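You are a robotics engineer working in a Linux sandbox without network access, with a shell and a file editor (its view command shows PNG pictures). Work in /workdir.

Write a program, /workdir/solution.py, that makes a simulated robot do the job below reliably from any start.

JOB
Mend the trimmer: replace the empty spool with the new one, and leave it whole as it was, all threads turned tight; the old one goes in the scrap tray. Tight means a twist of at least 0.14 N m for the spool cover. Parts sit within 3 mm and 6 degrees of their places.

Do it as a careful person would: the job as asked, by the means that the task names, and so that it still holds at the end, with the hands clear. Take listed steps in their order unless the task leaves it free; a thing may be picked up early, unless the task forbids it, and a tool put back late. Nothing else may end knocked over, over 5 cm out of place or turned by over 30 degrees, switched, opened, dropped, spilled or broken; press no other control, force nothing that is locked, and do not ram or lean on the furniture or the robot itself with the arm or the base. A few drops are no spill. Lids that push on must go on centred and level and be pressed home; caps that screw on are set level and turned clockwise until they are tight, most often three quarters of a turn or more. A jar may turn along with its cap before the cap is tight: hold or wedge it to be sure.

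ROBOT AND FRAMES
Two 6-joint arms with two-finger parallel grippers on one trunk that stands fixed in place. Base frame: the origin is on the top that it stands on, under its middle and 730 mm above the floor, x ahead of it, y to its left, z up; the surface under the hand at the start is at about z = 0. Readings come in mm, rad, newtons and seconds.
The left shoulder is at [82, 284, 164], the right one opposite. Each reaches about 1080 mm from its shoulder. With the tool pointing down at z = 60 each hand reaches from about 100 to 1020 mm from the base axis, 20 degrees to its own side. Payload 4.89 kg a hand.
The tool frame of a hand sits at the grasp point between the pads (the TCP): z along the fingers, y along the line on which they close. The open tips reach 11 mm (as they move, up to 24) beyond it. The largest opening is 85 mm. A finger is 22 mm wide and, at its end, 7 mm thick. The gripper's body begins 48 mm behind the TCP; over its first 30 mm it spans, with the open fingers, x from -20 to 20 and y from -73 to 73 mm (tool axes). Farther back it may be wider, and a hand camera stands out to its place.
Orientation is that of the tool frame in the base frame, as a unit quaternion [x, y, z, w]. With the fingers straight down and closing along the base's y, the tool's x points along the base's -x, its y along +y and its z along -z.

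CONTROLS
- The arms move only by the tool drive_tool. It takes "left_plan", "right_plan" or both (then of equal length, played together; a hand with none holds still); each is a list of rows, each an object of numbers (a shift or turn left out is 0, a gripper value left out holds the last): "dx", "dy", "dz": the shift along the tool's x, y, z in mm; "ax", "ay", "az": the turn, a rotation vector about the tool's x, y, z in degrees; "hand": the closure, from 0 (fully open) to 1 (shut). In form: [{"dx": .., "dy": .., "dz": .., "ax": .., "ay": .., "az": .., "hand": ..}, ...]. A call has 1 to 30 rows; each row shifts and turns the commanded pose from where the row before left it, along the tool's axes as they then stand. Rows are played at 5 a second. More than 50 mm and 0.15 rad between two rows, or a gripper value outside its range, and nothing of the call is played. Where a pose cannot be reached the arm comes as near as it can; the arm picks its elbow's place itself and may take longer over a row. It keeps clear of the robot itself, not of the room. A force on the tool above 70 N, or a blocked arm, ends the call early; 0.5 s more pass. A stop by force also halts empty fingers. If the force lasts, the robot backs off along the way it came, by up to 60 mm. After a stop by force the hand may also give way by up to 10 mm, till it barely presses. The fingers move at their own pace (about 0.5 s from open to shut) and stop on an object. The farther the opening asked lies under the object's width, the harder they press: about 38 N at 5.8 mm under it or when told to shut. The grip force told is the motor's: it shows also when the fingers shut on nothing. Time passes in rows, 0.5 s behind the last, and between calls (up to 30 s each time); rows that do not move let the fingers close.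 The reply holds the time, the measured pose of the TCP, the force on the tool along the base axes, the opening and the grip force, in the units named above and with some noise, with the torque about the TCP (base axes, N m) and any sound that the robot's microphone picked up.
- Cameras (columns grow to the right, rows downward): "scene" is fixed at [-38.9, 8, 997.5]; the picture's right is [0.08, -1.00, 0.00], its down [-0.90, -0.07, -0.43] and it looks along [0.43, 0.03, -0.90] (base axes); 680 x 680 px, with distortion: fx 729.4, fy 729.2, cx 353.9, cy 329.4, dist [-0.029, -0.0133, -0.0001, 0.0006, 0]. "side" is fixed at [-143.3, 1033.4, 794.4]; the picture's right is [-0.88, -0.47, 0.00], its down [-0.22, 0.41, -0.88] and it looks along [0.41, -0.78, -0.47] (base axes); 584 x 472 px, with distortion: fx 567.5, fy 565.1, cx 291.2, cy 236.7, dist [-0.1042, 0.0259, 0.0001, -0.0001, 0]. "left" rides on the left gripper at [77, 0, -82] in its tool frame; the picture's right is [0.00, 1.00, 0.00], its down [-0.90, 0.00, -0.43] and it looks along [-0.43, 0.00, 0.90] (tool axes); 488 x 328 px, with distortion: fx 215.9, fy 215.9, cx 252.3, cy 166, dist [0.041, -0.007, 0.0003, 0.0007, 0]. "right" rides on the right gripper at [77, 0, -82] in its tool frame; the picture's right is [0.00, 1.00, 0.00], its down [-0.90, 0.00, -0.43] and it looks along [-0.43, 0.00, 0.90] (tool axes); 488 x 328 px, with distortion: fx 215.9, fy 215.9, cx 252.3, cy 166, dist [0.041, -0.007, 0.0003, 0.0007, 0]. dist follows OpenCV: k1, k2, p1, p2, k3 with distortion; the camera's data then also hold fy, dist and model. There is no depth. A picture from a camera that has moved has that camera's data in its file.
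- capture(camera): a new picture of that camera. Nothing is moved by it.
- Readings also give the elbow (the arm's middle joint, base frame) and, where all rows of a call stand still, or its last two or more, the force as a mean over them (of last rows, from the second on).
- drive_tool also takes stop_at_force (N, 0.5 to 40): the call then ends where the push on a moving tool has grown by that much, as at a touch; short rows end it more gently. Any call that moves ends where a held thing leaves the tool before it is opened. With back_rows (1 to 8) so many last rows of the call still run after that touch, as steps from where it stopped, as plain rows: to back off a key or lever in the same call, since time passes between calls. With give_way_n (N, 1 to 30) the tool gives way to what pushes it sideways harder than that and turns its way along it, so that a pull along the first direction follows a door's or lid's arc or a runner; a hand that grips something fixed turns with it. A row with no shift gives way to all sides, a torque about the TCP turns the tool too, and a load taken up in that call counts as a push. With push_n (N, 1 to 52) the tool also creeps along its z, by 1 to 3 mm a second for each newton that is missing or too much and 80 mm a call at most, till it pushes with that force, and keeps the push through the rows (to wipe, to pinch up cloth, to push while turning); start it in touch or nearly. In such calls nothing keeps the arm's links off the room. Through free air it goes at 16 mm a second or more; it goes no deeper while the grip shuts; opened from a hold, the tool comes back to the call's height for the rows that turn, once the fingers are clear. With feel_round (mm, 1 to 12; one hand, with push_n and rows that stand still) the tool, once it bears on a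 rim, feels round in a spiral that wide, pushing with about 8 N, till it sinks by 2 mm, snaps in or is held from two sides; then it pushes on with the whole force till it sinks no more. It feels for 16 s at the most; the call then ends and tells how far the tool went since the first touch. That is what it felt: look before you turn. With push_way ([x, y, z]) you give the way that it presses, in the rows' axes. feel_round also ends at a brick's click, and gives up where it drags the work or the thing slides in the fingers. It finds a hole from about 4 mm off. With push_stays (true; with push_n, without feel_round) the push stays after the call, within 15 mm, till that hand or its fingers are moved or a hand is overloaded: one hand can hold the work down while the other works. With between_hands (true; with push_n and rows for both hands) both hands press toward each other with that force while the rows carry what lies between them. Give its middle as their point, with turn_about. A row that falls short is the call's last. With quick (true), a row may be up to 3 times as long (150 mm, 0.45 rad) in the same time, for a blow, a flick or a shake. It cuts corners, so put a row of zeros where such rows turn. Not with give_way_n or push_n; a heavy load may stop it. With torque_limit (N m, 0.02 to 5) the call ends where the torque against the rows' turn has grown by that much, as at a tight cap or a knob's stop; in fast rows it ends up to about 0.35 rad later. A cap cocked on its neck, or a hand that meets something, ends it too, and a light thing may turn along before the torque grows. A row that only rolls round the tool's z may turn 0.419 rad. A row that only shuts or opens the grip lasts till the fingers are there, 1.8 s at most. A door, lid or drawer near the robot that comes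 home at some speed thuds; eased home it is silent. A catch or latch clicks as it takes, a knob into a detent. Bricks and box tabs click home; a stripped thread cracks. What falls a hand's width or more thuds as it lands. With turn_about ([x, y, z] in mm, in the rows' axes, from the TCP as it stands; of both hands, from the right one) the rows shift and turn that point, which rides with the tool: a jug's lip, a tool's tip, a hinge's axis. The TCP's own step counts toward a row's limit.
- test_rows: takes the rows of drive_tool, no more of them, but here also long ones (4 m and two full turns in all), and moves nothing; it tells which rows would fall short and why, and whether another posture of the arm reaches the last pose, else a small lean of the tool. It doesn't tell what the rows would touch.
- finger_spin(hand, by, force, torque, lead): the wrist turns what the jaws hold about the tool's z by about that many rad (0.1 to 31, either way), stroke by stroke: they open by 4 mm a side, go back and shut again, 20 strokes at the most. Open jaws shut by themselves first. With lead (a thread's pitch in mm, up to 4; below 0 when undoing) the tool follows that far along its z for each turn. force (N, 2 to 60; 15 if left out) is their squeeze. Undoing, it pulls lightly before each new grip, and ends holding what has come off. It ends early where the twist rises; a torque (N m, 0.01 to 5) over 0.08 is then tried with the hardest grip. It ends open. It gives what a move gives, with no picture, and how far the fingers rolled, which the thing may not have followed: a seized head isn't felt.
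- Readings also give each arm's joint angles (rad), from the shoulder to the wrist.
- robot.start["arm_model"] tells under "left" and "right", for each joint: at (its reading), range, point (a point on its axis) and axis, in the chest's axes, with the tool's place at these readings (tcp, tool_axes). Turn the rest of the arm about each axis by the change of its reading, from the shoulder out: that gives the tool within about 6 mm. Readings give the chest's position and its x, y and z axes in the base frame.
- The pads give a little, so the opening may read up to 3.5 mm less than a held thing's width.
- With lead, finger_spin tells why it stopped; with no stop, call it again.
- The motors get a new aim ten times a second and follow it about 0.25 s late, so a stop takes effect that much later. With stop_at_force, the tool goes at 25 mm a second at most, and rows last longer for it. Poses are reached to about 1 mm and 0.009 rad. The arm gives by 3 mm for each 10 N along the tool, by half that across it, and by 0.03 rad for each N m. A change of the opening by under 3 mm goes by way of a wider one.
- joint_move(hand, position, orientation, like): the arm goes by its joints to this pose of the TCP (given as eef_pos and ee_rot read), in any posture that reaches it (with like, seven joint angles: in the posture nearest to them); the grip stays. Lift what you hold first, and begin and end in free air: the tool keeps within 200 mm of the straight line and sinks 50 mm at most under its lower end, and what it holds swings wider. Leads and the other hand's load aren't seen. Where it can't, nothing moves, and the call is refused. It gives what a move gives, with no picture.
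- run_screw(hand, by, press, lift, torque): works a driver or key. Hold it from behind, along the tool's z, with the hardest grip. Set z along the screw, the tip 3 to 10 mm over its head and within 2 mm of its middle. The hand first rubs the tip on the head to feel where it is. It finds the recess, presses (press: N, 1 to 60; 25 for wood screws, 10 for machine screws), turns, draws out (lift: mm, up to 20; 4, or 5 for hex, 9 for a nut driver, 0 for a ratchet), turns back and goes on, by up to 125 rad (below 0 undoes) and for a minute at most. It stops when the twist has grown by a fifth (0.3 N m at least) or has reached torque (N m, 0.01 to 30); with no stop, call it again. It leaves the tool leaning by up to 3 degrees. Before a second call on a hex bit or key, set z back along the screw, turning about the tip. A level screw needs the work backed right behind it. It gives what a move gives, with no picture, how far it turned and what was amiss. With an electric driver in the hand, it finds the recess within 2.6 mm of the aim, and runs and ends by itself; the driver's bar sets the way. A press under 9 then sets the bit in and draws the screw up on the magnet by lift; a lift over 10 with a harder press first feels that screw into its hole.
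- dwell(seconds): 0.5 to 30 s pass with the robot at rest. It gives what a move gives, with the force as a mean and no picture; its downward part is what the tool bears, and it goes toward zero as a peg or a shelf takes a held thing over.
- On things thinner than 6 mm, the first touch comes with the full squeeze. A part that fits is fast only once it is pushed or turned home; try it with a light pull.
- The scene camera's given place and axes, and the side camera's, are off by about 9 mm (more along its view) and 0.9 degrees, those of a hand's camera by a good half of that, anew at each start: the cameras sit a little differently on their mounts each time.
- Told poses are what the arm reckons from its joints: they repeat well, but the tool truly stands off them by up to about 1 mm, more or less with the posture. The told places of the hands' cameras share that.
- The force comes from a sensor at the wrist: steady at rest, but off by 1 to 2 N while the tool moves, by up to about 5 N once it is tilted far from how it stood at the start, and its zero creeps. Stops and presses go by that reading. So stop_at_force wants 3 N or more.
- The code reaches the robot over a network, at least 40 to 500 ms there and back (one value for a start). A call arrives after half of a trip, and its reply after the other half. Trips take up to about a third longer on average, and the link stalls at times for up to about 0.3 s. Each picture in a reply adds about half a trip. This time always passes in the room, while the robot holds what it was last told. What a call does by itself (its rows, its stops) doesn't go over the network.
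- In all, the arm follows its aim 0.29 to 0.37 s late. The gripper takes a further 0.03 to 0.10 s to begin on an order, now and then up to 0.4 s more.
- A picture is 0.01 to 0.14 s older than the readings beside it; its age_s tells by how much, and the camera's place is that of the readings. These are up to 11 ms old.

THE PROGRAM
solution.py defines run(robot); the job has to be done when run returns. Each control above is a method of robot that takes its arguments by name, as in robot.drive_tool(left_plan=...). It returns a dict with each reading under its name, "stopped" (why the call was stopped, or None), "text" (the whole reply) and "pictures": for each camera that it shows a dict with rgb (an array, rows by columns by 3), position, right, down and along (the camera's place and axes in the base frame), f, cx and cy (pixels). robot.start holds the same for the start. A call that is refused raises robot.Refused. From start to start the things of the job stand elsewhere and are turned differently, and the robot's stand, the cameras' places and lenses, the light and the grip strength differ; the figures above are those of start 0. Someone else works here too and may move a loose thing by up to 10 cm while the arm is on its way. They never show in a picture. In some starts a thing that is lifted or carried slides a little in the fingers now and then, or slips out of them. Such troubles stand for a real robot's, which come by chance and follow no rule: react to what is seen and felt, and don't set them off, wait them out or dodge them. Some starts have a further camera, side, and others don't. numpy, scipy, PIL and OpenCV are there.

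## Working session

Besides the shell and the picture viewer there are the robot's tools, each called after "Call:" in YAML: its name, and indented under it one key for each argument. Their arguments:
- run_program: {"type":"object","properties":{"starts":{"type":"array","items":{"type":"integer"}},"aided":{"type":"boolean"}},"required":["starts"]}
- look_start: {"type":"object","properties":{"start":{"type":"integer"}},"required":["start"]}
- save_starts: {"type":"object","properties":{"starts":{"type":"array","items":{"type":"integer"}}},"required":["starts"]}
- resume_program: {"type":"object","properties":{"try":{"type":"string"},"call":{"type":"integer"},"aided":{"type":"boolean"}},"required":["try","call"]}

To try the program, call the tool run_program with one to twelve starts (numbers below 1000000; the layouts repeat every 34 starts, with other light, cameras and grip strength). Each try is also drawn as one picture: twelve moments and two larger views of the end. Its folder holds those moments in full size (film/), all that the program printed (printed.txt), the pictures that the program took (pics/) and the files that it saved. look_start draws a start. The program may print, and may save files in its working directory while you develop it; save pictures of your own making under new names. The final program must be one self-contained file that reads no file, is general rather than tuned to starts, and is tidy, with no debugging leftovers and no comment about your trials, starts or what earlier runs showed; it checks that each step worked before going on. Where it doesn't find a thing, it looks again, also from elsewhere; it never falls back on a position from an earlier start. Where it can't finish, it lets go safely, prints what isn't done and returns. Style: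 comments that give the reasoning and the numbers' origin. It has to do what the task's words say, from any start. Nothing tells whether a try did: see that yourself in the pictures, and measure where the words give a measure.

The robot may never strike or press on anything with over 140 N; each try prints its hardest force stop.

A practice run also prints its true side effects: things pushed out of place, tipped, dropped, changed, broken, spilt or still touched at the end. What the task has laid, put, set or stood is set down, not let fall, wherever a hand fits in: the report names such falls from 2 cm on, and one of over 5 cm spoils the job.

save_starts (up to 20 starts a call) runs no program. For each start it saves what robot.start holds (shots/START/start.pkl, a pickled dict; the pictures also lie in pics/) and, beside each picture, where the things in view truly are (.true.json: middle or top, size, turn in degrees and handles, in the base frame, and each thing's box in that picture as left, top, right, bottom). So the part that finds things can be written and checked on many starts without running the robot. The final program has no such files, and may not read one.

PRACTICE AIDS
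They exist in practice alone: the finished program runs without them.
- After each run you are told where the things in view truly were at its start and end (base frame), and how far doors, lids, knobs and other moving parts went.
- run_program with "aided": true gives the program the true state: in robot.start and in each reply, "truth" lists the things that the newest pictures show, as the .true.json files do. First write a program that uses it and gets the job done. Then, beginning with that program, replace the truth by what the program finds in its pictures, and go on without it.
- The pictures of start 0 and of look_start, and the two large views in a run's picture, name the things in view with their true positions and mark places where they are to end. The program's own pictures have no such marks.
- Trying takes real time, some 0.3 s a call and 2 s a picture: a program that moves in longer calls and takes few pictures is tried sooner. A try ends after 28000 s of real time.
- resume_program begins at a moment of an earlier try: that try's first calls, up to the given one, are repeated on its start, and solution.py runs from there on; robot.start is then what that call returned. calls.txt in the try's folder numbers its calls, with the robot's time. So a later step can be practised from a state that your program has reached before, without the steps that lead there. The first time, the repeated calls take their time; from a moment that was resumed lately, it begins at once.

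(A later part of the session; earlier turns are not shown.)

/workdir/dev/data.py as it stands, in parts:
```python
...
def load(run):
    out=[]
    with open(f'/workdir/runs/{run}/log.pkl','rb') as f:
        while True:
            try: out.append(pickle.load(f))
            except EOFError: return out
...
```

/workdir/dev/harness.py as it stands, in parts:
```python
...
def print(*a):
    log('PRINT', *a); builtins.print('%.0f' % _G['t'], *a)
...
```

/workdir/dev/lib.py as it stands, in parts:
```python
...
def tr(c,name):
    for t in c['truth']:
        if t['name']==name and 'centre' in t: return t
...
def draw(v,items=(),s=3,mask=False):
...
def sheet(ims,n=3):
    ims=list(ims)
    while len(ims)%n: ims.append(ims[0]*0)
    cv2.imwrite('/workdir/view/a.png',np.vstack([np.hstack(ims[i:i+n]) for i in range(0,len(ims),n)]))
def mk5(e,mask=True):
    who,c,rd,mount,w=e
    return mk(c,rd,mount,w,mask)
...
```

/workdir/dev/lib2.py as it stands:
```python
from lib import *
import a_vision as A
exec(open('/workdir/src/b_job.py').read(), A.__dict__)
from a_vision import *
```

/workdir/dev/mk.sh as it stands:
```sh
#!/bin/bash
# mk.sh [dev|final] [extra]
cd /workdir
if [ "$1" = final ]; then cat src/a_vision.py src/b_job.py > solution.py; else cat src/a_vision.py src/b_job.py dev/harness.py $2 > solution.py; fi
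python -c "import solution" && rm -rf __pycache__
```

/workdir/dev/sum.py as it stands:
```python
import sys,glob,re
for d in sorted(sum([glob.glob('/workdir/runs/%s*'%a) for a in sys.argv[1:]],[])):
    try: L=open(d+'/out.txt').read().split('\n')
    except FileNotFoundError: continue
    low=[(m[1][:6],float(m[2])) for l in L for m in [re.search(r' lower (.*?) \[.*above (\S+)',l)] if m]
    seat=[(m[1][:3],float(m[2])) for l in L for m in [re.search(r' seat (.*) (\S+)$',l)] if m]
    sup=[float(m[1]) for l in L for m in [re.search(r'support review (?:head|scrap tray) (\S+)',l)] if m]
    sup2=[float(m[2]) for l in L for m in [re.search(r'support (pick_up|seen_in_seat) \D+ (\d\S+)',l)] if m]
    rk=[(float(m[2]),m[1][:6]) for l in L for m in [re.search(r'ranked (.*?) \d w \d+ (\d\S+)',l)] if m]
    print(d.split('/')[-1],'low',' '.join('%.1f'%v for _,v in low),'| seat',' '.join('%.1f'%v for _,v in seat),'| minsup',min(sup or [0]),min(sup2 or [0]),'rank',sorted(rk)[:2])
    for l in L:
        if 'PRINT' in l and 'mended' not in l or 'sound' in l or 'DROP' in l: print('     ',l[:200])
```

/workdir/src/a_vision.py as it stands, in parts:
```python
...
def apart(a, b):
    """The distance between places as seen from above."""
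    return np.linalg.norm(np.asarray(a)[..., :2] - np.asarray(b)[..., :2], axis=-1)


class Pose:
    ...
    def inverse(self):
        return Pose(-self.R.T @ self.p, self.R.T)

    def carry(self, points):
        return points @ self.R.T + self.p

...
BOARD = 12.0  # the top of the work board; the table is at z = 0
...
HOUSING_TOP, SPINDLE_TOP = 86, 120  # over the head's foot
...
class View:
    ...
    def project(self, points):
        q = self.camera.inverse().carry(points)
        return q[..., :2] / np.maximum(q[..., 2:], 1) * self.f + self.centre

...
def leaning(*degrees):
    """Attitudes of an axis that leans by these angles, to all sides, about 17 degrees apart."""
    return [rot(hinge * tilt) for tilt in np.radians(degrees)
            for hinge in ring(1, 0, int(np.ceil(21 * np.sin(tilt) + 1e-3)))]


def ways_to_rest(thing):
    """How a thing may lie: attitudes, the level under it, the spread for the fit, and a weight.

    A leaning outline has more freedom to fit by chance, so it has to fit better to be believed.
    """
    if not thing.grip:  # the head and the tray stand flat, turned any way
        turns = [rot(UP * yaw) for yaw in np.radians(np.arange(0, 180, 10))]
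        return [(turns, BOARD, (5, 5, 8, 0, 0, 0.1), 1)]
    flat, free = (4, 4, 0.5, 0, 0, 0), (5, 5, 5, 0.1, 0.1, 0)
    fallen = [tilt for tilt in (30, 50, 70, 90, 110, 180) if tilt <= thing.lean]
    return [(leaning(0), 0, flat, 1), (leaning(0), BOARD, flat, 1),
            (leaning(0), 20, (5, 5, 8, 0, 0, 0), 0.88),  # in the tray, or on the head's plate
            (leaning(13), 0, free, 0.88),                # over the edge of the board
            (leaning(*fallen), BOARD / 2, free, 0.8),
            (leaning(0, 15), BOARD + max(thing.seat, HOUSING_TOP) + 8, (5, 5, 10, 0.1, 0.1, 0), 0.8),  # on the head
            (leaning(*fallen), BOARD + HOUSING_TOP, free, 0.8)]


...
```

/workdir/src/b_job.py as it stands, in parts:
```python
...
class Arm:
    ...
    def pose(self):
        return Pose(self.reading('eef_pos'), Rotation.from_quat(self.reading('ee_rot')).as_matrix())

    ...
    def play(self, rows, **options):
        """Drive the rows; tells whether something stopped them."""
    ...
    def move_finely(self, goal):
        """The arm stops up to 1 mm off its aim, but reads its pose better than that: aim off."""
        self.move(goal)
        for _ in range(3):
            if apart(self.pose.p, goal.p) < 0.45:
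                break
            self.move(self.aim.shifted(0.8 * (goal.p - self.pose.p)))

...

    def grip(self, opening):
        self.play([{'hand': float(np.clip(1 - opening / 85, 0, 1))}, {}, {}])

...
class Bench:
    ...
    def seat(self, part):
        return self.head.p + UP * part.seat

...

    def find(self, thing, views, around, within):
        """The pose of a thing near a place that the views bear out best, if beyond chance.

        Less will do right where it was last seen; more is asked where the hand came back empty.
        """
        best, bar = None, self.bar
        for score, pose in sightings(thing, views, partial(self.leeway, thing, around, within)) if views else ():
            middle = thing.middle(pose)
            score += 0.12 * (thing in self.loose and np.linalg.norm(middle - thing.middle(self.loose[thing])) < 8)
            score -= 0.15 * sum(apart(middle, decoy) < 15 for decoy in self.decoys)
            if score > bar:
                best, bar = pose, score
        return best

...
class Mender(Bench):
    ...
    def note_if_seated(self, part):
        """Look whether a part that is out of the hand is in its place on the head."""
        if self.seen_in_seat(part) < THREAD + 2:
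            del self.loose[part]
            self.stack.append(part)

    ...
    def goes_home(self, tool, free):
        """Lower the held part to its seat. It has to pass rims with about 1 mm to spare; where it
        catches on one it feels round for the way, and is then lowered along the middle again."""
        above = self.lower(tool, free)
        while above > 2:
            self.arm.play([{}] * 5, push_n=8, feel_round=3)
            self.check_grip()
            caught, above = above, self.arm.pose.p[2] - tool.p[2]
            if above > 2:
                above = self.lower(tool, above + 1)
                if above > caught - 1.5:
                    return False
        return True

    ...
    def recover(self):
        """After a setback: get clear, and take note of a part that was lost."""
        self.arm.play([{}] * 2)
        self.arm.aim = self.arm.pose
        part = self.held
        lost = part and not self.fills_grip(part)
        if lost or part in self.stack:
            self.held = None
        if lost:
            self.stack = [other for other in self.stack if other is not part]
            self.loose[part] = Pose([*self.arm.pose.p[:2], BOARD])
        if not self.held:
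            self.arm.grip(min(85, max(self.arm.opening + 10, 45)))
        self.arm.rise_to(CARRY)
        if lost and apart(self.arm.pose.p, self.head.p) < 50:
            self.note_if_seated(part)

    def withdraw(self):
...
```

```bash
cd /workdir; python dev/sum.py 026 | cut -c1-170 | grep -v PRINT; awk '$1>300 && $1<350' runs/026_start41/out.txt | cut -c1-190; echo; awk '$1>225 && $1<284' runs/026_start45/out.txt | cut -c1-170 | grep -v tray; echo;  awk '$1>440 && $1<509' runs/026_start46/out.txt | cut -c1-170; echo; awk '$1>310 && $1<345' runs/026_start48/out.txt | cut -c1-170
```

```text
026_start41 low 0.1 -0.1 -0.4 1.8 60.4 | seat  | minsup 0.58 0.09 rank [(0.0, 'new sp'), (0.0, 'new sp')]
026_start42 low 1.0 -0.1 0.2 3.9 59.7 -0.6 5.5 4.1 | seat 0.8 2.1 1.0 5.1 0.4 | minsup 0.48 0.52 rank [(0.13, 'spring'), (0.4, 'empty ')]
026_start43 low 0.2 0.1 -0.0 5.5 -0.0 -0.3 -0.1 -0.7 | seat -0.2 2.1 1.2 4.2 0.3 | minsup 0.56 0.54 rank [(0.42, 'spring'), (0.43, 'spring')]
026_start44 low 0.8 0.2 -0.2 7.2 -0.2 -0.6 -0.4 -0.6 | seat 0.0 1.8 0.8 4.9 0.3 | minsup 0.47 0.54 rank [(0.45, 'empty '), (0.51, 'empty ')]
026_start45 low 1.1 -0.1 -0.4 3.7 -0.4 12.7 -0.7 5.0 21.1 | seat 0.1 2.7 -0.1 4.8 0.1 | minsup 0.54 0.5 rank [(0.36, 'spring'), (0.41, 'spring')]
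026_start46 low 0.2 0.4 -0.3 5.0 -0.6 -0.2 -0.8 19.2 3.5 3.1 3.6 -0.6 | seat -0.1 1.4 1.0 4.9 0.4 | minsup 0.54 0.55 rank [(0.31, 'empty '), (0.34, 'empty ')]
026_start47 low 0.3 0.0 -0.3 5.0 -0.8 -0.3 0.1 -0.4 | seat -1.1 2.3 2.0 4.4 0.1 | minsup 0.57 0.54 rank [(0.14, 'spring'), (0.46, 'scrap ')]
026_start48 low -0.6 -0.7 -0.2 4.5 -0.4 -0.4 -0.3 -0.5 | seat -0.4 2.3 0.4 4.7 0.9 | minsup 0.53 0.54 rank [(0.45, 'empty '), (0.45, 'empty ')]
 306.5 c142 p22   stop drive_tool row 7 F by as much as was asked; the com [362.5, 129.5, 183.6] [-0.4, -0.1, -0.6] [0.03, -0.05, 0.0] 28.8
 306.5 c142 p22  lower new spool [361.22 129.32  70.  ] above 60.4 off [0.69 0.18] yaw -0 lean 0
 328.5 c143 p22  home new spool True -0.5
 332.4 c145 p22 PRINT put the new spool on: the arm does not reach the pose
 341.7 c152 p24  ranked new spool 2 w 150 0.22 err [-7.97  4.62 44.96] tilt 108/0 at [360.0, 130.0, 93.0] other [(0.0, [363, 33, 22])] 0.8s
 347.9 c156 p26  ranked new spool 2 w 400 0.46 err [ 0.16  0.45 14.85] tilt 2/0 at [360.0, 130.0, 93.0] other [(0.23, [354, 135, 138])] 0.6s

 228.0 c106 p15   stop drive_tool row 14 F by as much as was asked; the co [428.8, -194.9, 70.1] [0.1, -0.6, 0.7] [0.07, 0.03, 0.02] 30.1
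 228.0 c106 p15  lower empty spool [ 428.35 -194.49   12.26] above 3.7 off [-0.35 -0.41] yaw -0 lean 0
 237.3 c113 p17  ranked empty spool 2 w 24 0.57 err [-0.57  1.38  1.7 ] tilt 0/0 at [428.0, -195.0, 39.0] other [(0.13, [406, -183, 22])] 0.3s
 243.1 c117 p19  ranked new spool 2 w 150 0.72 err [ 0.21  0.98 -1.02] tilt 12/13 at [208.0, -81.0, 32.0] other [(0.14, [197, -107, 22])] 0.5s
 247.5 c120 p20  ranked new spool 3 w 20 0.73 err [ 0.34  0.98 -0.65] tilt 12/13 at [208.0, -81.0, 32.0] other [] 0.3s
 263.1 c132 p21   support pick_up new spool 0.58 err [ 0.35  1.27 -0.65] tilt 12/13 at [208.0, -81.0, 32.0]
 264.9 c133 p21  closed new spool 30.1 [-6.84  0.   54.73] F [-0.2  0.8 -0.3] yaw -3 lean 0 swivel -12
 279.5 c139 p21   stop drive_tool row 15 F by as much as was asked; the co [316.0, 198.6, 66.5] [0.7, 0.5, 0.3] [-0.07, 0.09, 0.02] 30.1
 279.5 c139 p21  lower new spool [311.14 200.8   12.  ] above -0.4 off [0.66 0.22] yaw -30 lean 12
 282.8 c141 p21 PRINT put the new spool on: the new spool was askew in the hand, and is set down for a new grip

 445.0 c223 p42   support pick_up cover 0.60 err [ 0.59  0.21 -0.26] tilt 0/0 at [417.0, 332.0, 28.0]
 447.2 c224 p42  closed cover 55.9 [-0.36 -0.   34.06] F [ 0.1  0.  -0.2] yaw -0 lean 0 swivel -0
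 453.1 c227 p43   support review head 0.61 err [ 0.64 -0.15  0.  ]
 465.8 c234 p43   stop drive_tool row 14 F by as much as was asked; the co [359.4, 180.0, 149.3] [0.5, 0.0, -0.6] [0.0, 0.06, 0.01] 55.9
 465.8 c234 p43  lower cover [359.49 180.16  96.  ] above 19.2 off [ 0.27 -0.16] yaw -0 lean 0
 471.9 c235 p43   stop drive_tool row 5 it sank and bears again, or is hel [359.8, 180.9, 133.3] [0.2, -1.0, 0.5] [0.0, 0.06, 0.0] 55.6
 475.9 c238 p43   stop drive_tool row 2 F by as much as was asked; the com [359.5, 180.4, 133.6] [1.3, 0.1, 0.6] [0.03, 0.06, 0.0] 55.6
 475.9 c238 p43  lower cover [359.49 180.16  96.  ] above 3.5 off [0.37 0.24] yaw -0 lean 0
 482.2 c239 p43   stop drive_tool row 5 it sank and bears again, or is hel [359.2, 180.9, 133.3] [1.7, -0.6, 0.6] [0.0, 0.02, 0.0] 55.6
 487.5 c243 p43   stop drive_tool row 3 F by as much as was asked; the com [359.5, 180.6, 133.2] [1.0, 0.4, 1.1] [-0.01, -0.01, 0.01] 55.6
 487.5 c243 p43  lower cover [359.49 180.16  96.  ] above 3.1 off [0.37 0.44] yaw -0 lean 0
 487.5 c243 p43  home cover False 3.1
 504.3 c251 p43   stop drive_tool row 14 F by as much as was asked; the co [415.6, 332.5, 49.7] [0.1, -0.3, 1.5] [0.05, -0.01, 0.01] 55.6
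 504.3 c251 p43  lower cover [415.91 332.54  12.  ] above 3.6 off [ 0.05 -0.04] yaw -0 lean 0
 507.9 c253 p43 PRINT put the cover on: the cover does not go home, and is set down for a new grip

 312.5 c152 p23   support seen_in_seat new spool 0.72 err [ 0.68  0.02 -0.38] tilt 1/0 at [360.0, 179.0, 93.0]
 312.5 c152 p23  seat new spool -0.4
 314.0 c154 p24   support review head 0.70 err [ 0.53 -0.91  0.  ]
 318.6 c158 p26  ranked spring 2 w 150 0.55 err [-0.81  1.16 -5.31] tilt 16/0 at [441.0, 57.0, 23.0] other [(0.34, [475, -44, 31])] 0.6s
 325.7 c162 p27  ranked spring 3 w 20 0.46 err [-0.3   0.89 -6.57] tilt 16/0 at [441.0, 57.0, 23.0] other [] 0.2s
 334.8 c167 p27   stop drive_tool row 12 F by as much as was asked; the co [445.5, 52.5, 41.1] [-0.1, -1.0, 1.2] [0.14, -0.07, -0.04] 41.9
 334.8 c167 p27 PRINT put the spring on: the hand does not get to the spring
```

```bash
cd /workdir && python - <<'E'
def rep(t,a,b):
    assert t.count(a)==1,(a,t.count(a)); return t.replace(a,b)
b=open('src/b_job.py').read()
b=rep(b,"            self.arm.play([{}] * 5, push_n=8, feel_round=3)\n","            self.arm.feel_round()\n")
b=rep(b,'''    def grip(self, opening):''','''    def feel_round(self):
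        """Press lightly and feel within 3 mm for a way down; the tool sinks as far as it can."""
        self.play([{}] * 5, push_n=8, feel_round=3)
        self.aim = self.pose

    def grip(self, opening):''')
b=rep(b,"if apart(self.pose.p, goal.p) < 0.45:","if apart(self.pose.p, goal.p) < 0.45 and abs(self.pose.p[2] - goal.p[2]) < 1.5:")
b=rep(b,"""        if lost and apart(self.arm.pose.p, self.head.p) < 50:
            self.note_if_seated(part)
""","""        for part, pose in list(self.loose.items()):
            if part.grip and not self.held and apart(pose.p, self.head.p) < 55:
                self.note_if_seated(part)
""")
b=rep(b,'"""After a setback: get clear, and take note of a part that was lost."""','"""After a setback: get clear, and take note of a part that was lost. Over the head, it may be in its seat."""')
b=rep(b,'''    def find(self, thing, views, around, within):''','''    def sinks_in(self, part, pose):
        """Whether a part at a pose would be in the board, by more than a fit and the board's edges may be off."""
        hull = (self.board.inverse() @ pose).carry(part.shape.hull)
        return ((np.abs(hull[:, :2]) < (130, 340)).all(1) & (hull[:, 2] < BOARD - 4)).any()

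    def find(self, thing, views, around, within):''')
b=rep(b,"            if score > bar:\n","            if score > bar and not (thing.grip and self.sinks_in(thing, pose)):\n")
open('src/b_job.py','w').write(b)
a=open('src/a_vision.py').read()
a=rep(a,"""    flat, free = (4, 4, 0.5, 0, 0, 0), (5, 5, 5, 0.1, 0.1, 0)
""","""    flat, free, perched = (4, 4, 0.5, 0, 0, 0), (5, 5, 5, 0.1, 0.1, 0), (5, 5, 10, 0.1, 0.1, 0)
""")
a=rep(a,"""            (leaning(0, 15), BOARD + max(thing.seat, HOUSING_TOP) + 8, (5, 5, 10, 0.1, 0.1, 0), 0.8),  # on the head
            (leaning(*fallen), BOARD + HOUSING_TOP, free, 0.8)]""","""            (leaning(0, 15), BOARD + thing.seat + 4, perched, 0.8),  # on the head: in or over its seat,
            (leaning(0, 15), BOARD + thing.seat + 28, perched, 0.8),
            (leaning(*fallen), BOARD + HOUSING_TOP, free, 0.8)]      # or fallen over""")
open('src/a_vision.py','w').write(a)
E
dev/mk.sh dev && echo built
```

```text
built
```

Call:
run_program:
  starts: [41,48,49,50,51,52,53,54]
  aided: true

```text
start 41: the program ran to its end; ended at 565 s after 314 calls; force stops 0; side effects: none; picture: runs/027_start41/film.png
truly, at the start (base frame, mm): new spool middle [264.0, -17.0, 35.0], turned 142.0 degrees; bump button middle [360.0, 130.0, 129.0], turned -90.0 degrees; spool cover middle [360.0, 130.0, 107.0], turned -90.0 degrees; scrap tray top [425.0, -145.0, 16.0], turned 90.0 degrees; scrap tray middle [425.0, -145.0, 27.0], turned -90.0 degrees; leaflet middle [619.0, 155.0, 133.0], turned -90.0 degrees; trimmer head middle [395.0, 130.0, 72.0], turned -90.0 degrees; cream work board middle [365.0, 130.0, 6.0], turned -90.0 degrees; grease tin middle [670.0, -290.0, 31.0], turned -90.0 degrees
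truly, at the end (base frame, mm): new spool middle [361.0, 129.0, 93.0], turned 142.0 degrees; bump button middle [361.0, 129.0, 129.0], turned -92.0 degrees; spool cover middle [360.0, 130.0, 107.0], turned -91.0 degrees; empty spool middle [424.0, -146.0, 39.0], turned -93.0 degrees; scrap tray top [425.0, -145.0, 16.0], turned 90.0 degrees; scrap tray middle [425.0, -145.0, 27.0], turned -90.0 degrees; trimmer head middle [395.0, 130.0, 72.0], turned -90.0 degrees; grease tin middle [670.0, -290.0, 31.0], turned -90.0 degrees; blue t-shirt middle [333.0, -453.0, 48.0], its own corners (two of the hem, then the upper outer ends) [[427.0, -444.0, 8.0], [323.0, -472.0, 6.0], [414.0, -324.0, 16.0], [402.0, -512.0, 5.0]], the middle of its top edge [223.0, -420.0, 9.0], 12% lying open; washing basket middle [325.0, -430.0, 43.0], turned -90.0 degrees; cream work board middle [365.0, 130.0, 6.0], turned -90.0 degrees; leaflet middle [619.0, 155.0, 133.0], turned -90.0 degrees; hand cleaner tin middle [660.0, -410.0, 50.0], turned -90.0 degrees
565 The trimmer is mended.

start 48: the program ran to its end; ended at 551 s after 317 calls; force stops 0; side effects: none; picture: runs/027_start48/film.png
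truly, at the start (base frame, mm): new spool middle [238.0, 72.0, 35.0], turned 178.0 degrees; bump button middle [360.0, 180.0, 129.0], turned -90.0 degrees; spool cover middle [360.0, 180.0, 107.0], turned -90.0 degrees; scrap tray top [425.0, -95.0, 16.0], turned 90.0 degrees; leaflet middle [622.0, 165.0, 133.0], turned -90.0 degrees; trimmer head middle [395.0, 180.0, 72.0], turned -90.0 degrees; scrap tray middle [425.0, -95.0, 27.0], turned -90.0 degrees; grease tin middle [670.0, -240.0, 31.0], turned -90.0 degrees; cream work board middle [365.0, 180.0, 6.0], turned -90.0 degrees; hand cleaner tin middle [660.0, -360.0, 50.0], turned -90.0 degrees
truly, at the end (base frame, mm): new spool middle [360.0, 179.0, 93.0], turned 178.0 degrees; bump button middle [359.0, 179.0, 129.0], turned -90.0 degrees; spool cover middle [359.0, 180.0, 107.0], turned -90.0 degrees; empty spool middle [427.0, -97.0, 39.0], turned -90.0 degrees; scrap tray top [425.0, -95.0, 16.0], turned 90.0 degrees; scrap tray middle [425.0, -95.0, 27.0], turned -90.0 degrees; leaflet middle [622.0, 165.0, 133.0], turned -90.0 degrees; trimmer head middle [394.0, 180.0, 72.0], turned -90.0 degrees; grease tin middle [670.0, -240.0, 31.0], turned -90.0 degrees; cream work board middle [365.0, 180.0, 6.0], turned -90.0 degrees; blue t-shirt middle [333.0, -403.0, 48.0], its own corners (two of the hem, then the upper outer ends) [[427.0, -394.0, 8.0], [323.0, -422.0, 6.0], [414.0, -274.0, 16.0], [402.0, -462.0, 5.0]], the middle of its top edge [223.0, -370.0, 9.0], 12% lying open; washing basket middle [325.0, -380.0, 43.0], turned -90.0 degrees
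551 The trimmer is mended.

start 49: the program ran to its end; ended at 926 s after 612 calls; force stops 0; side effects: none; picture: runs/027_start49/film.png
truly, at the start (base frame, mm): new spool middle [235.0, 15.0, 35.0], turned -161.0 degrees; bump button middle [360.0, 80.0, 129.0], turned -90.0 degrees; spool cover middle [360.0, 80.0, 107.0], turned -90.0 degrees; scrap tray top [425.0, -195.0, 16.0], turned 90.0 degrees; leaflet middle [619.0, 92.0, 133.0], turned -91.0 degrees; scrap tray middle [425.0, -195.0, 27.0], turned -90.0 degrees; trimmer head middle [395.0, 80.0, 72.0], turned -90.0 degrees; grease tin middle [670.0, -340.0, 31.0], turned -90.0 degrees; cream work board middle [365.0, 80.0, 6.0], turned -90.0 degrees
truly, at the end (base frame, mm): new spool middle [360.0, 80.0, 93.0], turned -161.0 degrees; bump button middle [360.0, 79.0, 129.0], turned 163.0 degrees; spool cover middle [359.0, 80.0, 107.0], turned -97.0 degrees; empty spool middle [425.0, -196.0, 39.0], turned -90.0 degrees; scrap tray top [425.0, -195.0, 16.0], turned 90.0 degrees; scrap tray middle [425.0, -195.0, 27.0], turned -90.0 degrees; trimmer head middle [394.0, 79.0, 72.0], turned -90.0 degrees; grease tin middle [670.0, -340.0, 31.0], turned -90.0 degrees; leaflet middle [619.0, 92.0, 133.0], turned -91.0 degrees; blue t-shirt middle [333.0, -503.0, 48.0], its own corners (two of the hem, then the upper outer ends) [[427.0, -494.0, 8.0], [323.0, -522.0, 6.0], [414.0, -374.0, 16.0], [402.0, -562.0, 5.0]], the middle of its top edge [223.0, -470.0, 9.0], 12% lying open; cream work board middle [365.0, 80.0, 6.0], turned -90.0 degrees; washing basket middle [325.0, -480.0, 43.0], turned -90.0 degrees; hand cleaner tin middle [660.0, -460.0, 50.0], turned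 -90.0 degrees
151 take the button off: the move was stopped: stopped in row 9 (left hand): the held thing left the tool; the commanded pose is now the measured one
237 take the button off: the button is not to be seen
558 put the button on: the button was askew in the hand, and is set down for a new grip
582 put the button on: the hand does not get to the button
665 put the button on: the button is not to be seen
730 put the button on: the button was askew in the hand, and is set down for a new grip
926 The trimmer is mended.

start 50: the program ran to its end; ended at 509 s after 327 calls; force stops 0; side effects: none; picture: runs/027_start50/film.png
truly, at the start (base frame, mm): new spool middle [214.0, 125.0, 33.0], turned 158.0 degrees; bump button middle [360.0, 180.0, 129.0], turned -90.0 degrees; spool cover middle [360.0, 180.0, 107.0], turned -90.0 degrees; scrap tray top [425.0, -95.0, 16.0], turned 90.0 degrees; scrap tray middle [425.0, -95.0, 27.0], turned -90.0 degrees; leaflet middle [618.0, 150.0, 133.0], turned -90.0 degrees; grease tin middle [670.0, -240.0, 31.0], turned -90.0 degrees; trimmer head middle [395.0, 180.0, 72.0], turned -90.0 degrees
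truly, at the end (base frame, mm): new spool middle [359.0, 180.0, 93.0], turned 158.0 degrees; bump button middle [360.0, 179.0, 129.0], turned -91.0 degrees; spool cover middle [359.0, 180.0, 107.0], turned -91.0 degrees; empty spool middle [427.0, -95.0, 39.0], turned -90.0 degrees; scrap tray top [425.0, -95.0, 16.0], turned 90.0 degrees; scrap tray middle [425.0, -95.0, 27.0], turned -90.0 degrees; leaflet middle [618.0, 150.0, 133.0], turned -90.0 degrees; trimmer head middle [394.0, 180.0, 72.0], turned -90.0 degrees; grease tin middle [670.0, -240.0, 31.0], turned -90.0 degrees; blue t-shirt middle [333.0, -403.0, 48.0], its own corners (two of the hem, then the upper outer ends) [[427.0, -394.0, 8.0], [323.0, -422.0, 6.0], [414.0, -274.0, 16.0], [402.0, -462.0, 5.0]], the middle of its top edge [223.0, -370.0, 9.0], 12% lying open; washing basket middle [325.0, -380.0, 43.0], turned -90.0 degrees; cream work board middle [365.0, 180.0, 6.0], turned -90.0 degrees; hand cleaner tin middle [660.0, -360.0, 50.0], turned -90.0 degrees
509 The trimmer is mended.

start 51: the program ran to its end; ended at 643 s after 366 calls; force stops 0; side effects: none; picture: runs/027_start51/film.png
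truly, at the start (base frame, mm): new spool middle [218.0, -17.0, 34.0], turned 130.0 degrees; bump button middle [360.0, 130.0, 129.0], turned -90.0 degrees; spool cover middle [360.0, 130.0, 107.0], turned -90.0 degrees; scrap tray top [425.0, -145.0, 16.0], turned 90.0 degrees; scrap tray middle [425.0, -145.0, 27.0], turned -90.0 degrees; grease tin middle [670.0, -290.0, 31.0], turned -90.0 degrees; hand cleaner tin middle [660.0, -410.0, 50.0], turned -90.0 degrees; leaflet middle [619.0, 132.0, 133.0], turned -91.0 degrees; blue t-shirt middle [333.0, -453.0, 48.0], its own corners (two of the hem, then the upper outer ends) [[427.0, -444.0, 8.0], [323.0, -472.0, 6.0], [414.0, -324.0, 16.0], [402.0, -512.0, 5.0]], the middle of its top edge [223.0, -420.0, 9.0], 12% lying open; washing basket middle [325.0, -430.0, 43.0], turned -90.0 degrees
truly, at the end (base frame, mm): new spool middle [361.0, 129.0, 93.0], turned 80.0 degrees; bump button middle [361.0, 129.0, 129.0], turned -91.0 degrees; spool cover middle [360.0, 130.0, 107.0], turned -92.0 degrees; empty spool middle [428.0, -146.0, 39.0], turned -90.0 degrees; scrap tray top [425.0, -145.0, 16.0], turned 90.0 degrees; scrap tray middle [425.0, -145.0, 27.0], turned -90.0 degrees; trimmer head middle [395.0, 129.0, 72.0], turned -90.0 degrees; grease tin middle [670.0, -290.0, 31.0], turned -90.0 degrees; leaflet middle [619.0, 132.0, 133.0], turned -91.0 degrees; blue t-shirt middle [333.0, -453.0, 48.0], its own corners (two of the hem, then the upper outer ends) [[427.0, -444.0, 8.0], [323.0, -472.0, 6.0], [414.0, -324.0, 16.0], [402.0, -512.0, 5.0]], the middle of its top edge [223.0, -420.0, 9.0], 12% lying open; washing basket middle [325.0, -430.0, 43.0], turned -90.0 degrees; cream work board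 middle [365.0, 130.0, 6.0], turned -90.0 degrees; hand cleaner tin middle [660.0, -410.0, 50.0], turned -90.0 degrees
305 put the new spool on: the new spool was askew in the hand, and is set down for a new grip
320 put the new spool on: the new spool is no longer where it was seen
643 The trimmer is mended.

start 52: the program ran to its end; ended at 520 s after 331 calls; force stops 0; side effects: none; picture: runs/027_start52/film.png
truly, at the start (base frame, mm): new spool middle [234.0, 18.0, 35.0], turned 103.0 degrees; bump button middle [360.0, 130.0, 129.0], turned -90.0 degrees; spool cover middle [360.0, 130.0, 107.0], turned -90.0 degrees; scrap tray top [425.0, -145.0, 16.0], turned 90.0 degrees; scrap tray middle [425.0, -145.0, 27.0], turned -90.0 degrees; leaflet middle [615.0, 130.0, 133.0], turned -90.0 degrees; trimmer head middle [395.0, 130.0, 72.0], turned -90.0 degrees
truly, at the end (base frame, mm): new spool middle [360.0, 129.0, 93.0], turned 105.0 degrees; bump button middle [360.0, 129.0, 129.0], turned -90.0 degrees; spool cover middle [360.0, 130.0, 107.0], turned -91.0 degrees; empty spool middle [427.0, -145.0, 39.0], turned -90.0 degrees; scrap tray top [425.0, -145.0, 16.0], turned 90.0 degrees; scrap tray middle [425.0, -145.0, 27.0], turned -90.0 degrees; trimmer head middle [395.0, 130.0, 72.0], turned -90.0 degrees; leaflet middle [615.0, 130.0, 133.0], turned -90.0 degrees; grease tin middle [670.0, -290.0, 31.0], turned -90.0 degrees; blue t-shirt middle [333.0, -453.0, 48.0], its own corners (two of the hem, then the upper outer ends) [[427.0, -444.0, 8.0], [323.0, -472.0, 6.0], [414.0, -324.0, 16.0], [402.0, -512.0, 5.0]], the middle of its top edge [223.0, -420.0, 9.0], 12% lying open; washing basket middle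 [325.0, -430.0, 43.0], turned -90.0 degrees; cream work board middle [365.0, 130.0, 6.0], turned -90.0 degrees
520 The trimmer is mended.

start 53: the program ran to its end; ended at 555 s after 317 calls; force stops 0; side effects: none; picture: runs/027_start53/film.png
truly, at the start (base frame, mm): new spool middle [239.0, 26.0, 35.0], turned 12.0 degrees; bump button middle [360.0, 130.0, 129.0], turned -90.0 degrees; spool cover middle [360.0, 130.0, 107.0], turned -90.0 degrees; scrap tray top [425.0, -145.0, 16.0], turned 90.0 degrees; leaflet middle [623.0, 133.0, 133.0], turned -90.0 degrees; scrap tray middle [425.0, -145.0, 27.0], turned -90.0 degrees; grease tin middle [670.0, -290.0, 31.0], turned -90.0 degrees; trimmer head middle [395.0, 130.0, 72.0], turned -90.0 degrees; cream work board middle [365.0, 130.0, 6.0], turned -90.0 degrees; hand cleaner tin middle [660.0, -410.0, 50.0], turned -90.0 degrees
truly, at the end (base frame, mm): new spool middle [360.0, 129.0, 93.0], turned 11.0 degrees; bump button middle [360.0, 130.0, 129.0], turned -91.0 degrees; spool cover middle [359.0, 130.0, 107.0], turned -91.0 degrees; empty spool middle [426.0, -147.0, 39.0], turned -90.0 degrees; scrap tray top [425.0, -145.0, 16.0], turned 90.0 degrees; scrap tray middle [425.0, -145.0, 27.0], turned -90.0 degrees; trimmer head middle [394.0, 130.0, 72.0], turned -90.0 degrees; grease tin middle [670.0, -290.0, 31.0], turned -90.0 degrees; leaflet middle [623.0, 133.0, 133.0], turned -90.0 degrees; blue t-shirt middle [333.0, -453.0, 48.0], its own corners (two of the hem, then the upper outer ends) [[427.0, -444.0, 8.0], [323.0, -472.0, 6.0], [414.0, -324.0, 16.0], [402.0, -512.0, 5.0]], the middle of its top edge [223.0, -420.0, 9.0], 12% lying open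; washing basket middle [325.0, -430.0, 43.0], turned -90.0 degrees; cream work board middle [365.0, 130.0, 6.0], turned -90.0 degrees
555 The trimmer is mended.

start 54: the program ran to its end; ended at 519 s after 325 calls; force stops 0; side effects: none; picture: runs/027_start54/film.png
truly, at the start (base frame, mm): new spool middle [234.0, -108.0, 35.0], turned 88.0 degrees; bump button middle [360.0, 80.0, 129.0], turned -90.0 degrees; spool cover middle [360.0, 80.0, 107.0], turned -90.0 degrees; scrap tray top [425.0, -195.0, 16.0], turned 90.0 degrees; leaflet middle [626.0, 64.0, 133.0], turned -88.0 degrees; scrap tray middle [425.0, -195.0, 27.0], turned -90.0 degrees; trimmer head middle [395.0, 80.0, 72.0], turned -90.0 degrees; cream work board middle [365.0, 80.0, 6.0], turned -90.0 degrees; grease tin middle [670.0, -340.0, 31.0], turned -90.0 degrees; hand cleaner tin middle [660.0, -460.0, 50.0], turned -90.0 degrees
truly, at the end (base frame, mm): new spool middle [359.0, 80.0, 93.0], turned 87.0 degrees; bump button middle [360.0, 80.0, 129.0], turned -90.0 degrees; spool cover middle [360.0, 80.0, 107.0], turned -92.0 degrees; empty spool middle [428.0, -196.0, 39.0], turned -90.0 degrees; scrap tray top [425.0, -195.0, 16.0], turned 90.0 degrees; scrap tray middle [425.0, -195.0, 27.0], turned -90.0 degrees; leaflet middle [626.0, 64.0, 133.0], turned -88.0 degrees; trimmer head middle [395.0, 80.0, 72.0], turned -90.0 degrees; grease tin middle [670.0, -340.0, 31.0], turned -90.0 degrees; blue t-shirt middle [333.0, -503.0, 48.0], its own corners (two of the hem, then the upper outer ends) [[427.0, -494.0, 8.0], [323.0, -522.0, 6.0], [414.0, -374.0, 16.0], [402.0, -562.0, 5.0]], the middle of its top edge [223.0, -470.0, 9.0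], 12% lying open; cream work board middle [365.0, 80.0, 6.0], turned -90.0 degrees; washing basket middle [325.0, -480.0, 43.0], turned -90.0 degrees
519 The trimmer is mended.
```

```bash
cd /workdir && cp src/a_vision.py dev/a_vision_v3.py && cp src/b_job.py dev/b_job_v3.py; grep -i "button\|stop" runs/027_start49/out.txt | awk '$1>148 && $1<790' | grep -v "other \[\] \|F by as much" | cut -c1-165 | awk '{ if ($4=="ranked" && $9<0.15) next; print}' | head -60
```

```text
 151.3 c54 p10   stop drive_tool row 9 the held thing left the tool; the  [326.7, -68.2, 94.5] [0.7, -1.0, -0.3] [0.13, 0.12, 0.01] 0.0
 151.3 c54 p10 PRINT take the button off: the move was stopped: stopped in row 9 (left hand): the held thing left the tool; the commanded pose is now the measured on
 161.3 c61 p12  ranked button 2 w 150 0.39 err [-3.06 -8.07  1.41] tilt 53/129 at [324.0, -2.0, 36.0] other [(0.08, [337, -3, 18])] 0.3s
 166.6 c65 p14  ranked button 2 w 400 0.40 err [-2.94 -7.22 -2.23] tilt 49/129 at [324.0, -2.0, 36.0] other [(0.0, [355, -41, 18])] 0.4s
 172.1 c69 p16  ranked button 2 w 150 0.35 err [-2.11 -7.83  0.17] tilt 51/129 at [324.0, -2.0, 36.0] other [(0.1, [330, -25, 17])] 0.4s
 177.3 c73 p18  ranked button 2 w 400 0.44 err [-4.2  -8.03  1.9 ] tilt 49/129 at [324.0, -2.0, 36.0] other [(0.16, [331, 5, 18])] 0.3s
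 183.1 c77 p20  ranked button 2 w 150 0.34 err [-2.27 -8.12  1.18] tilt 51/129 at [324.0, -2.0, 36.0] other [(0.17, [329, -27, 17])] 0.4s
 188.9 c81 p22  ranked button 2 w 400 0.34 err [-2.24 -9.18 -1.87] tilt 32/129 at [324.0, -2.0, 36.0] other [(0.0, [369, -8, 18])] 0.5s
 194.8 c85 p24  ranked button 2 w 400 0.40 err [ 2.13 -5.77  1.7 ] tilt 40/129 at [324.0, -2.0, 36.0] other [(0.17, [354, 0, 17])] 0.3s
 200.9 c89 p26  ranked button 2 w 150 0.32 err [-2.8  -0.8   1.85] tilt 46/129 at [324.0, -2.0, 36.0] other [(0.16, [328, -26, 23])] 0.4s
 206.7 c93 p28  ranked button 2 w 400 0.33 err [-0.83 -9.6  -0.29] tilt 32/129 at [324.0, -2.0, 36.0] other [(0.0, [293, -45, 18])] 0.5s
 225.3 c105 p34  ranked button 2 w 400 0.22 err [-15.33  -7.84 -13.34] tilt 16/129 at [324.0, -2.0, 36.0] other [(0.0, [346, -3, 17])] 0.5s
 230.8 c109 p36  ranked button 2 w 400 0.29 err [  0.61 -12.84  -1.02] tilt 28/129 at [324.0, -2.0, 36.0] other [(0.0, [298, -53, 18])] 0.5s
 236.9 c113 p38 PRINT take the button off: the button is not to be seen
 246.5 c119 p40  ranked button 2 w 150 0.39 err [-3.14 -8.12 -0.48] tilt 54/129 at [324.0, -2.0, 36.0] other [(0.09, [339, -2, 17])] 0.4s
 251.7 c123 p42  ranked button 2 w 150 0.30 err [-2.54 -7.    0.53] tilt 39/129 at [324.0, -2.0, 36.0] other [(0.14, [331, -28, 18])] 0.5s
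 257.0 c127 p44  ranked button 2 w 400 0.41 err [-2.92 -7.34 -1.87] tilt 50/129 at [324.0, -2.0, 36.0] other [(0.0, [276, -32, 18])] 0.5s
 262.7 c131 p46  ranked button 2 w 150 0.33 err [-2.63 -7.01  1.69] tilt 35/129 at [324.0, -2.0, 36.0] other [(0.1, [331, -24, 18])] 0.5s
 292.2 c145 p48   support pick_up button 0.22 err [ 0.89 -6.82  2.37] tilt 45/129 at [324.0, -2.0, 36.0]
 294.2 c146 p48  closed button 46.1 [-0.88 -0.   34.16] F [ 0.1 -1.   0.7] yaw 86 lean 40 swivel -5
 308.6 c151 p48  lower button [423.79 -48.38  12.  ] above 7.8 off [-0.65  0.08] yaw -0 lean 5
 447.5 c228 p60   stop drive_tool row 5 it sank and bears again, or is hel [359.8, 80.1, 122.8] [-0.9, -0.6, 0.9] [0.03, 0.07, 0.02] 29.9
 499.6 c258 p67   stop drive_tool row 5 it sank and bears again, or is hel [355.7, 80.3, 141.7] [1.1, -0.8, 1.0] [0.06, 0.2, 0.02] 20.1
 510.4 c268 p71  ranked button 2 w 150 0.48 err [ 0.57 -0.86 -3.24] tilt 177/180 at [430.0, -52.0, 31.0] other [(0.0, [425, -9, 17])] 0.3s
 538.0 c283 p73   support pick_up button 0.52 err [ 0.11 -0.68 -2.17] tilt 177/180 at [430.0, -52.0, 31.0]
 540.0 c284 p73  closed button 46.4 [11.5 -0.   8. ] F [ 0.5 -0.5  3.1] yaw -27 lean 39 swivel 139
 554.7 c289 p73  lower button [433.8  -43.4   36.87] above -0.9 off [-0.19 -0.24] yaw -30 lean 39
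 558.0 c291 p73 PRINT put the button on: the button was askew in the hand, and is set down for a new grip
 568.7 c298 p75  ranked button 2 w 150 0.33 err [  2.91  -1.28 -10.06] tilt 13/99 at [448.0, -51.0, 33.0] other [(0.0, [430, -86, 17])] 0.3s
 574.0 c301 p76  ranked button 3 w 20 0.29 err [  2.68  -2.73 -13.98] tilt 0/99 at [448.0, -51.0, 33.0] other [(0.22, [440, -49, 40])] 0.2s
 581.7 c305 p76 PRINT put the button on: the hand does not get to the button
 592.0 c312 p78  ranked button 2 w 150 0.31 err [-1.68 -1.28 -2.  ] tilt 0/99 at [448.0, -52.0, 33.0] other [(0.0, [436, -92, 17])] 0.3s
 597.2 c316 p80  ranked button 2 w 400 0.45 err [  1.59  -2.16 -14.  ] tilt 0/99 at [448.0, -52.0, 33.0] other [(0.0, [431, -89, 17])] 0.3s
 602.4 c320 p82  ranked button 2 w 150 0.35 err [  3.29  -1.41 -11.06] tilt 12/99 at [448.0, -52.0, 33.0] other [(0.0, [430, -87, 18])] 0.3s
 607.5 c324 p84  ranked button 2 w 400 0.29 err [ -1.5    0.94 -10.88] tilt 11/99 at [448.0, -52.0, 33.0] other [(0.0, [481, -66, 17])] 0.3s
 613.8 c328 p86  ranked button 2 w 400 0.37 err [  1.68  -5.02 -14.  ] tilt 0/99 at [448.0, -52.0, 33.0] other [(0.0, [402, -55, 17])] 0.3s
 618.9 c332 p88  ranked button 2 w 150 0.34 err [ 2.4  -1.17 -9.6 ] tilt 9/99 at [448.0, -52.0, 33.0] other [(0.07, [433, -45, 40])] 0.3s
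 623.9 c336 p90  ranked button 2 w 400 0.35 err [  3.02  -2.22 -14.  ] tilt 0/99 at [448.0, -52.0, 33.0] other [(0.0, [408, -116, 17])] 0.3s
 630.1 c340 p92  ranked button 2 w 400 0.45 err [-1.81 -2.25 -1.99] tilt 0/99 at [448.0, -52.0, 33.0] other [(0.16, [427, -38, 40])] 0.4s
 635.3 c344 p94  ranked button 2 w 150 0.34 err [  3.21  -1.15 -10.88] tilt 12/99 at [448.0, -52.0, 33.0] other [(0.0, [432, -88, 17])] 0.3s
 641.4 c348 p96  ranked button 2 w 400 0.44 err [-12.02   3.41   2.94] tilt 75/99 at [448.0, -52.0, 33.0] other [(0.24, [470, -45, 17])] 0.3s
 659.3 c360 p102  ranked button 2 w 400 0.22 err [-8.33  8.59  3.59] tilt 53/99 at [448.0, -52.0, 33.0] other [(0.22, [400, 45, 124])] 0.5s
 664.7 c364 p104  ranked button 2 w 400 0.20 err [-74.66  97.83  93.97] tilt 73/99 at [448.0, -52.0, 33.0] other [(0.12, [352, 68, 137])] 0.4s
 664.7 c364 p104 PRINT put the button on: the button is not to be seen
 674.6 c370 p106  ranked button 2 w 150 0.34 err [  3.56  -1.51 -10.9 ] tilt 12/99 at [448.0, -52.0, 33.0] other [(0.09, [433, -45, 40])] 0.3s
 705.5 c387 p108   support pick_up button 0.28 err [-1.55 -0.87 -1.45] tilt 90/99 at [448.0, -52.0, 33.0]
 707.7 c388 p108  closed button 39.6 [15.07 -0.   32.61] F [ 0.9 -0.4  0.8] yaw -37 lean 39 swivel 51
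 726.5 c396 p108  lower button [433.8  -43.4   17.03] above 4.5 off [0.11 0.3 ] yaw 30 lean 39
 730.0 c398 p108 PRINT put the button on: the button was askew in the hand, and is set down for a new grip
 740.8 c405 p110  ranked button 2 w 150 0.72 err [-0.9  -1.16 -0.02] tilt 0/0 at [434.0, -43.0, 31.0] other [(0.0, [432, -85, 18])] 0.3s
 758.9 c417 p112   support pick_up button 0.60 err [-0.4  -0.86 -0.05] tilt 0/0 at [434.0, -43.0, 31.0]
 760.9 c418 p112  closed button 39.6 [-0.4  -0.   32.85] F [ 0.1 -0.5 -0.7] yaw -0 lean 0 swivel -0
 775.9 c426 p113  lower button [359.07  79.39 110.  ] above -0.3 off [0.33 0.21] yaw -0 lean 0
 775.9 c426 p113  home button True -0.3
 780.9 c430 p114   support seen_in_seat button 0.68 err [-1.56 -1.29  1.34] tilt 1/0 at [361.0, 80.0, 129.0]
 780.9 c430 p114  seat button 1.3
```

```bash
cd /workdir/dev; export OMP_NUM_THREADS=1 OPENBLAS_NUM_THREADS=1; cat > u11.py <<'E'
from lib2 import *
L=load('027_start49'); print(tr(L[11][1],'bump button'))
ims=[]
for k in (11,46,47,70,72,74,75,107):
    v=mk5(L[k]); t=tr(L[k][1],'bump button'); c=np.array(t['centre'],float)
    px=v.project(c); d=np.linalg.norm(v.camera.p-c); h=int(45*216/d/np.cos(0.3))+2; s=5
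    im=draw(v,s=s); im=cv2.copyMakeBorder(im,500,500,500,500,0); x,y=(px*s+500).astype(int)
    ims.append(cv2.resize(im[y-h*s:y+h*s,x-h*s:x+h*s],(340,340)))
sheet(ims,4)
E
python u11.py
```

```text
{'name': 'bump button', 'centre': [324.0, -2.0, 36.0], 'size': [48.0, 48.0, 38.0], 'yaw': 100.0, 'tilt': 129, 'foot_top_z': [2.0, 69.0]}
```

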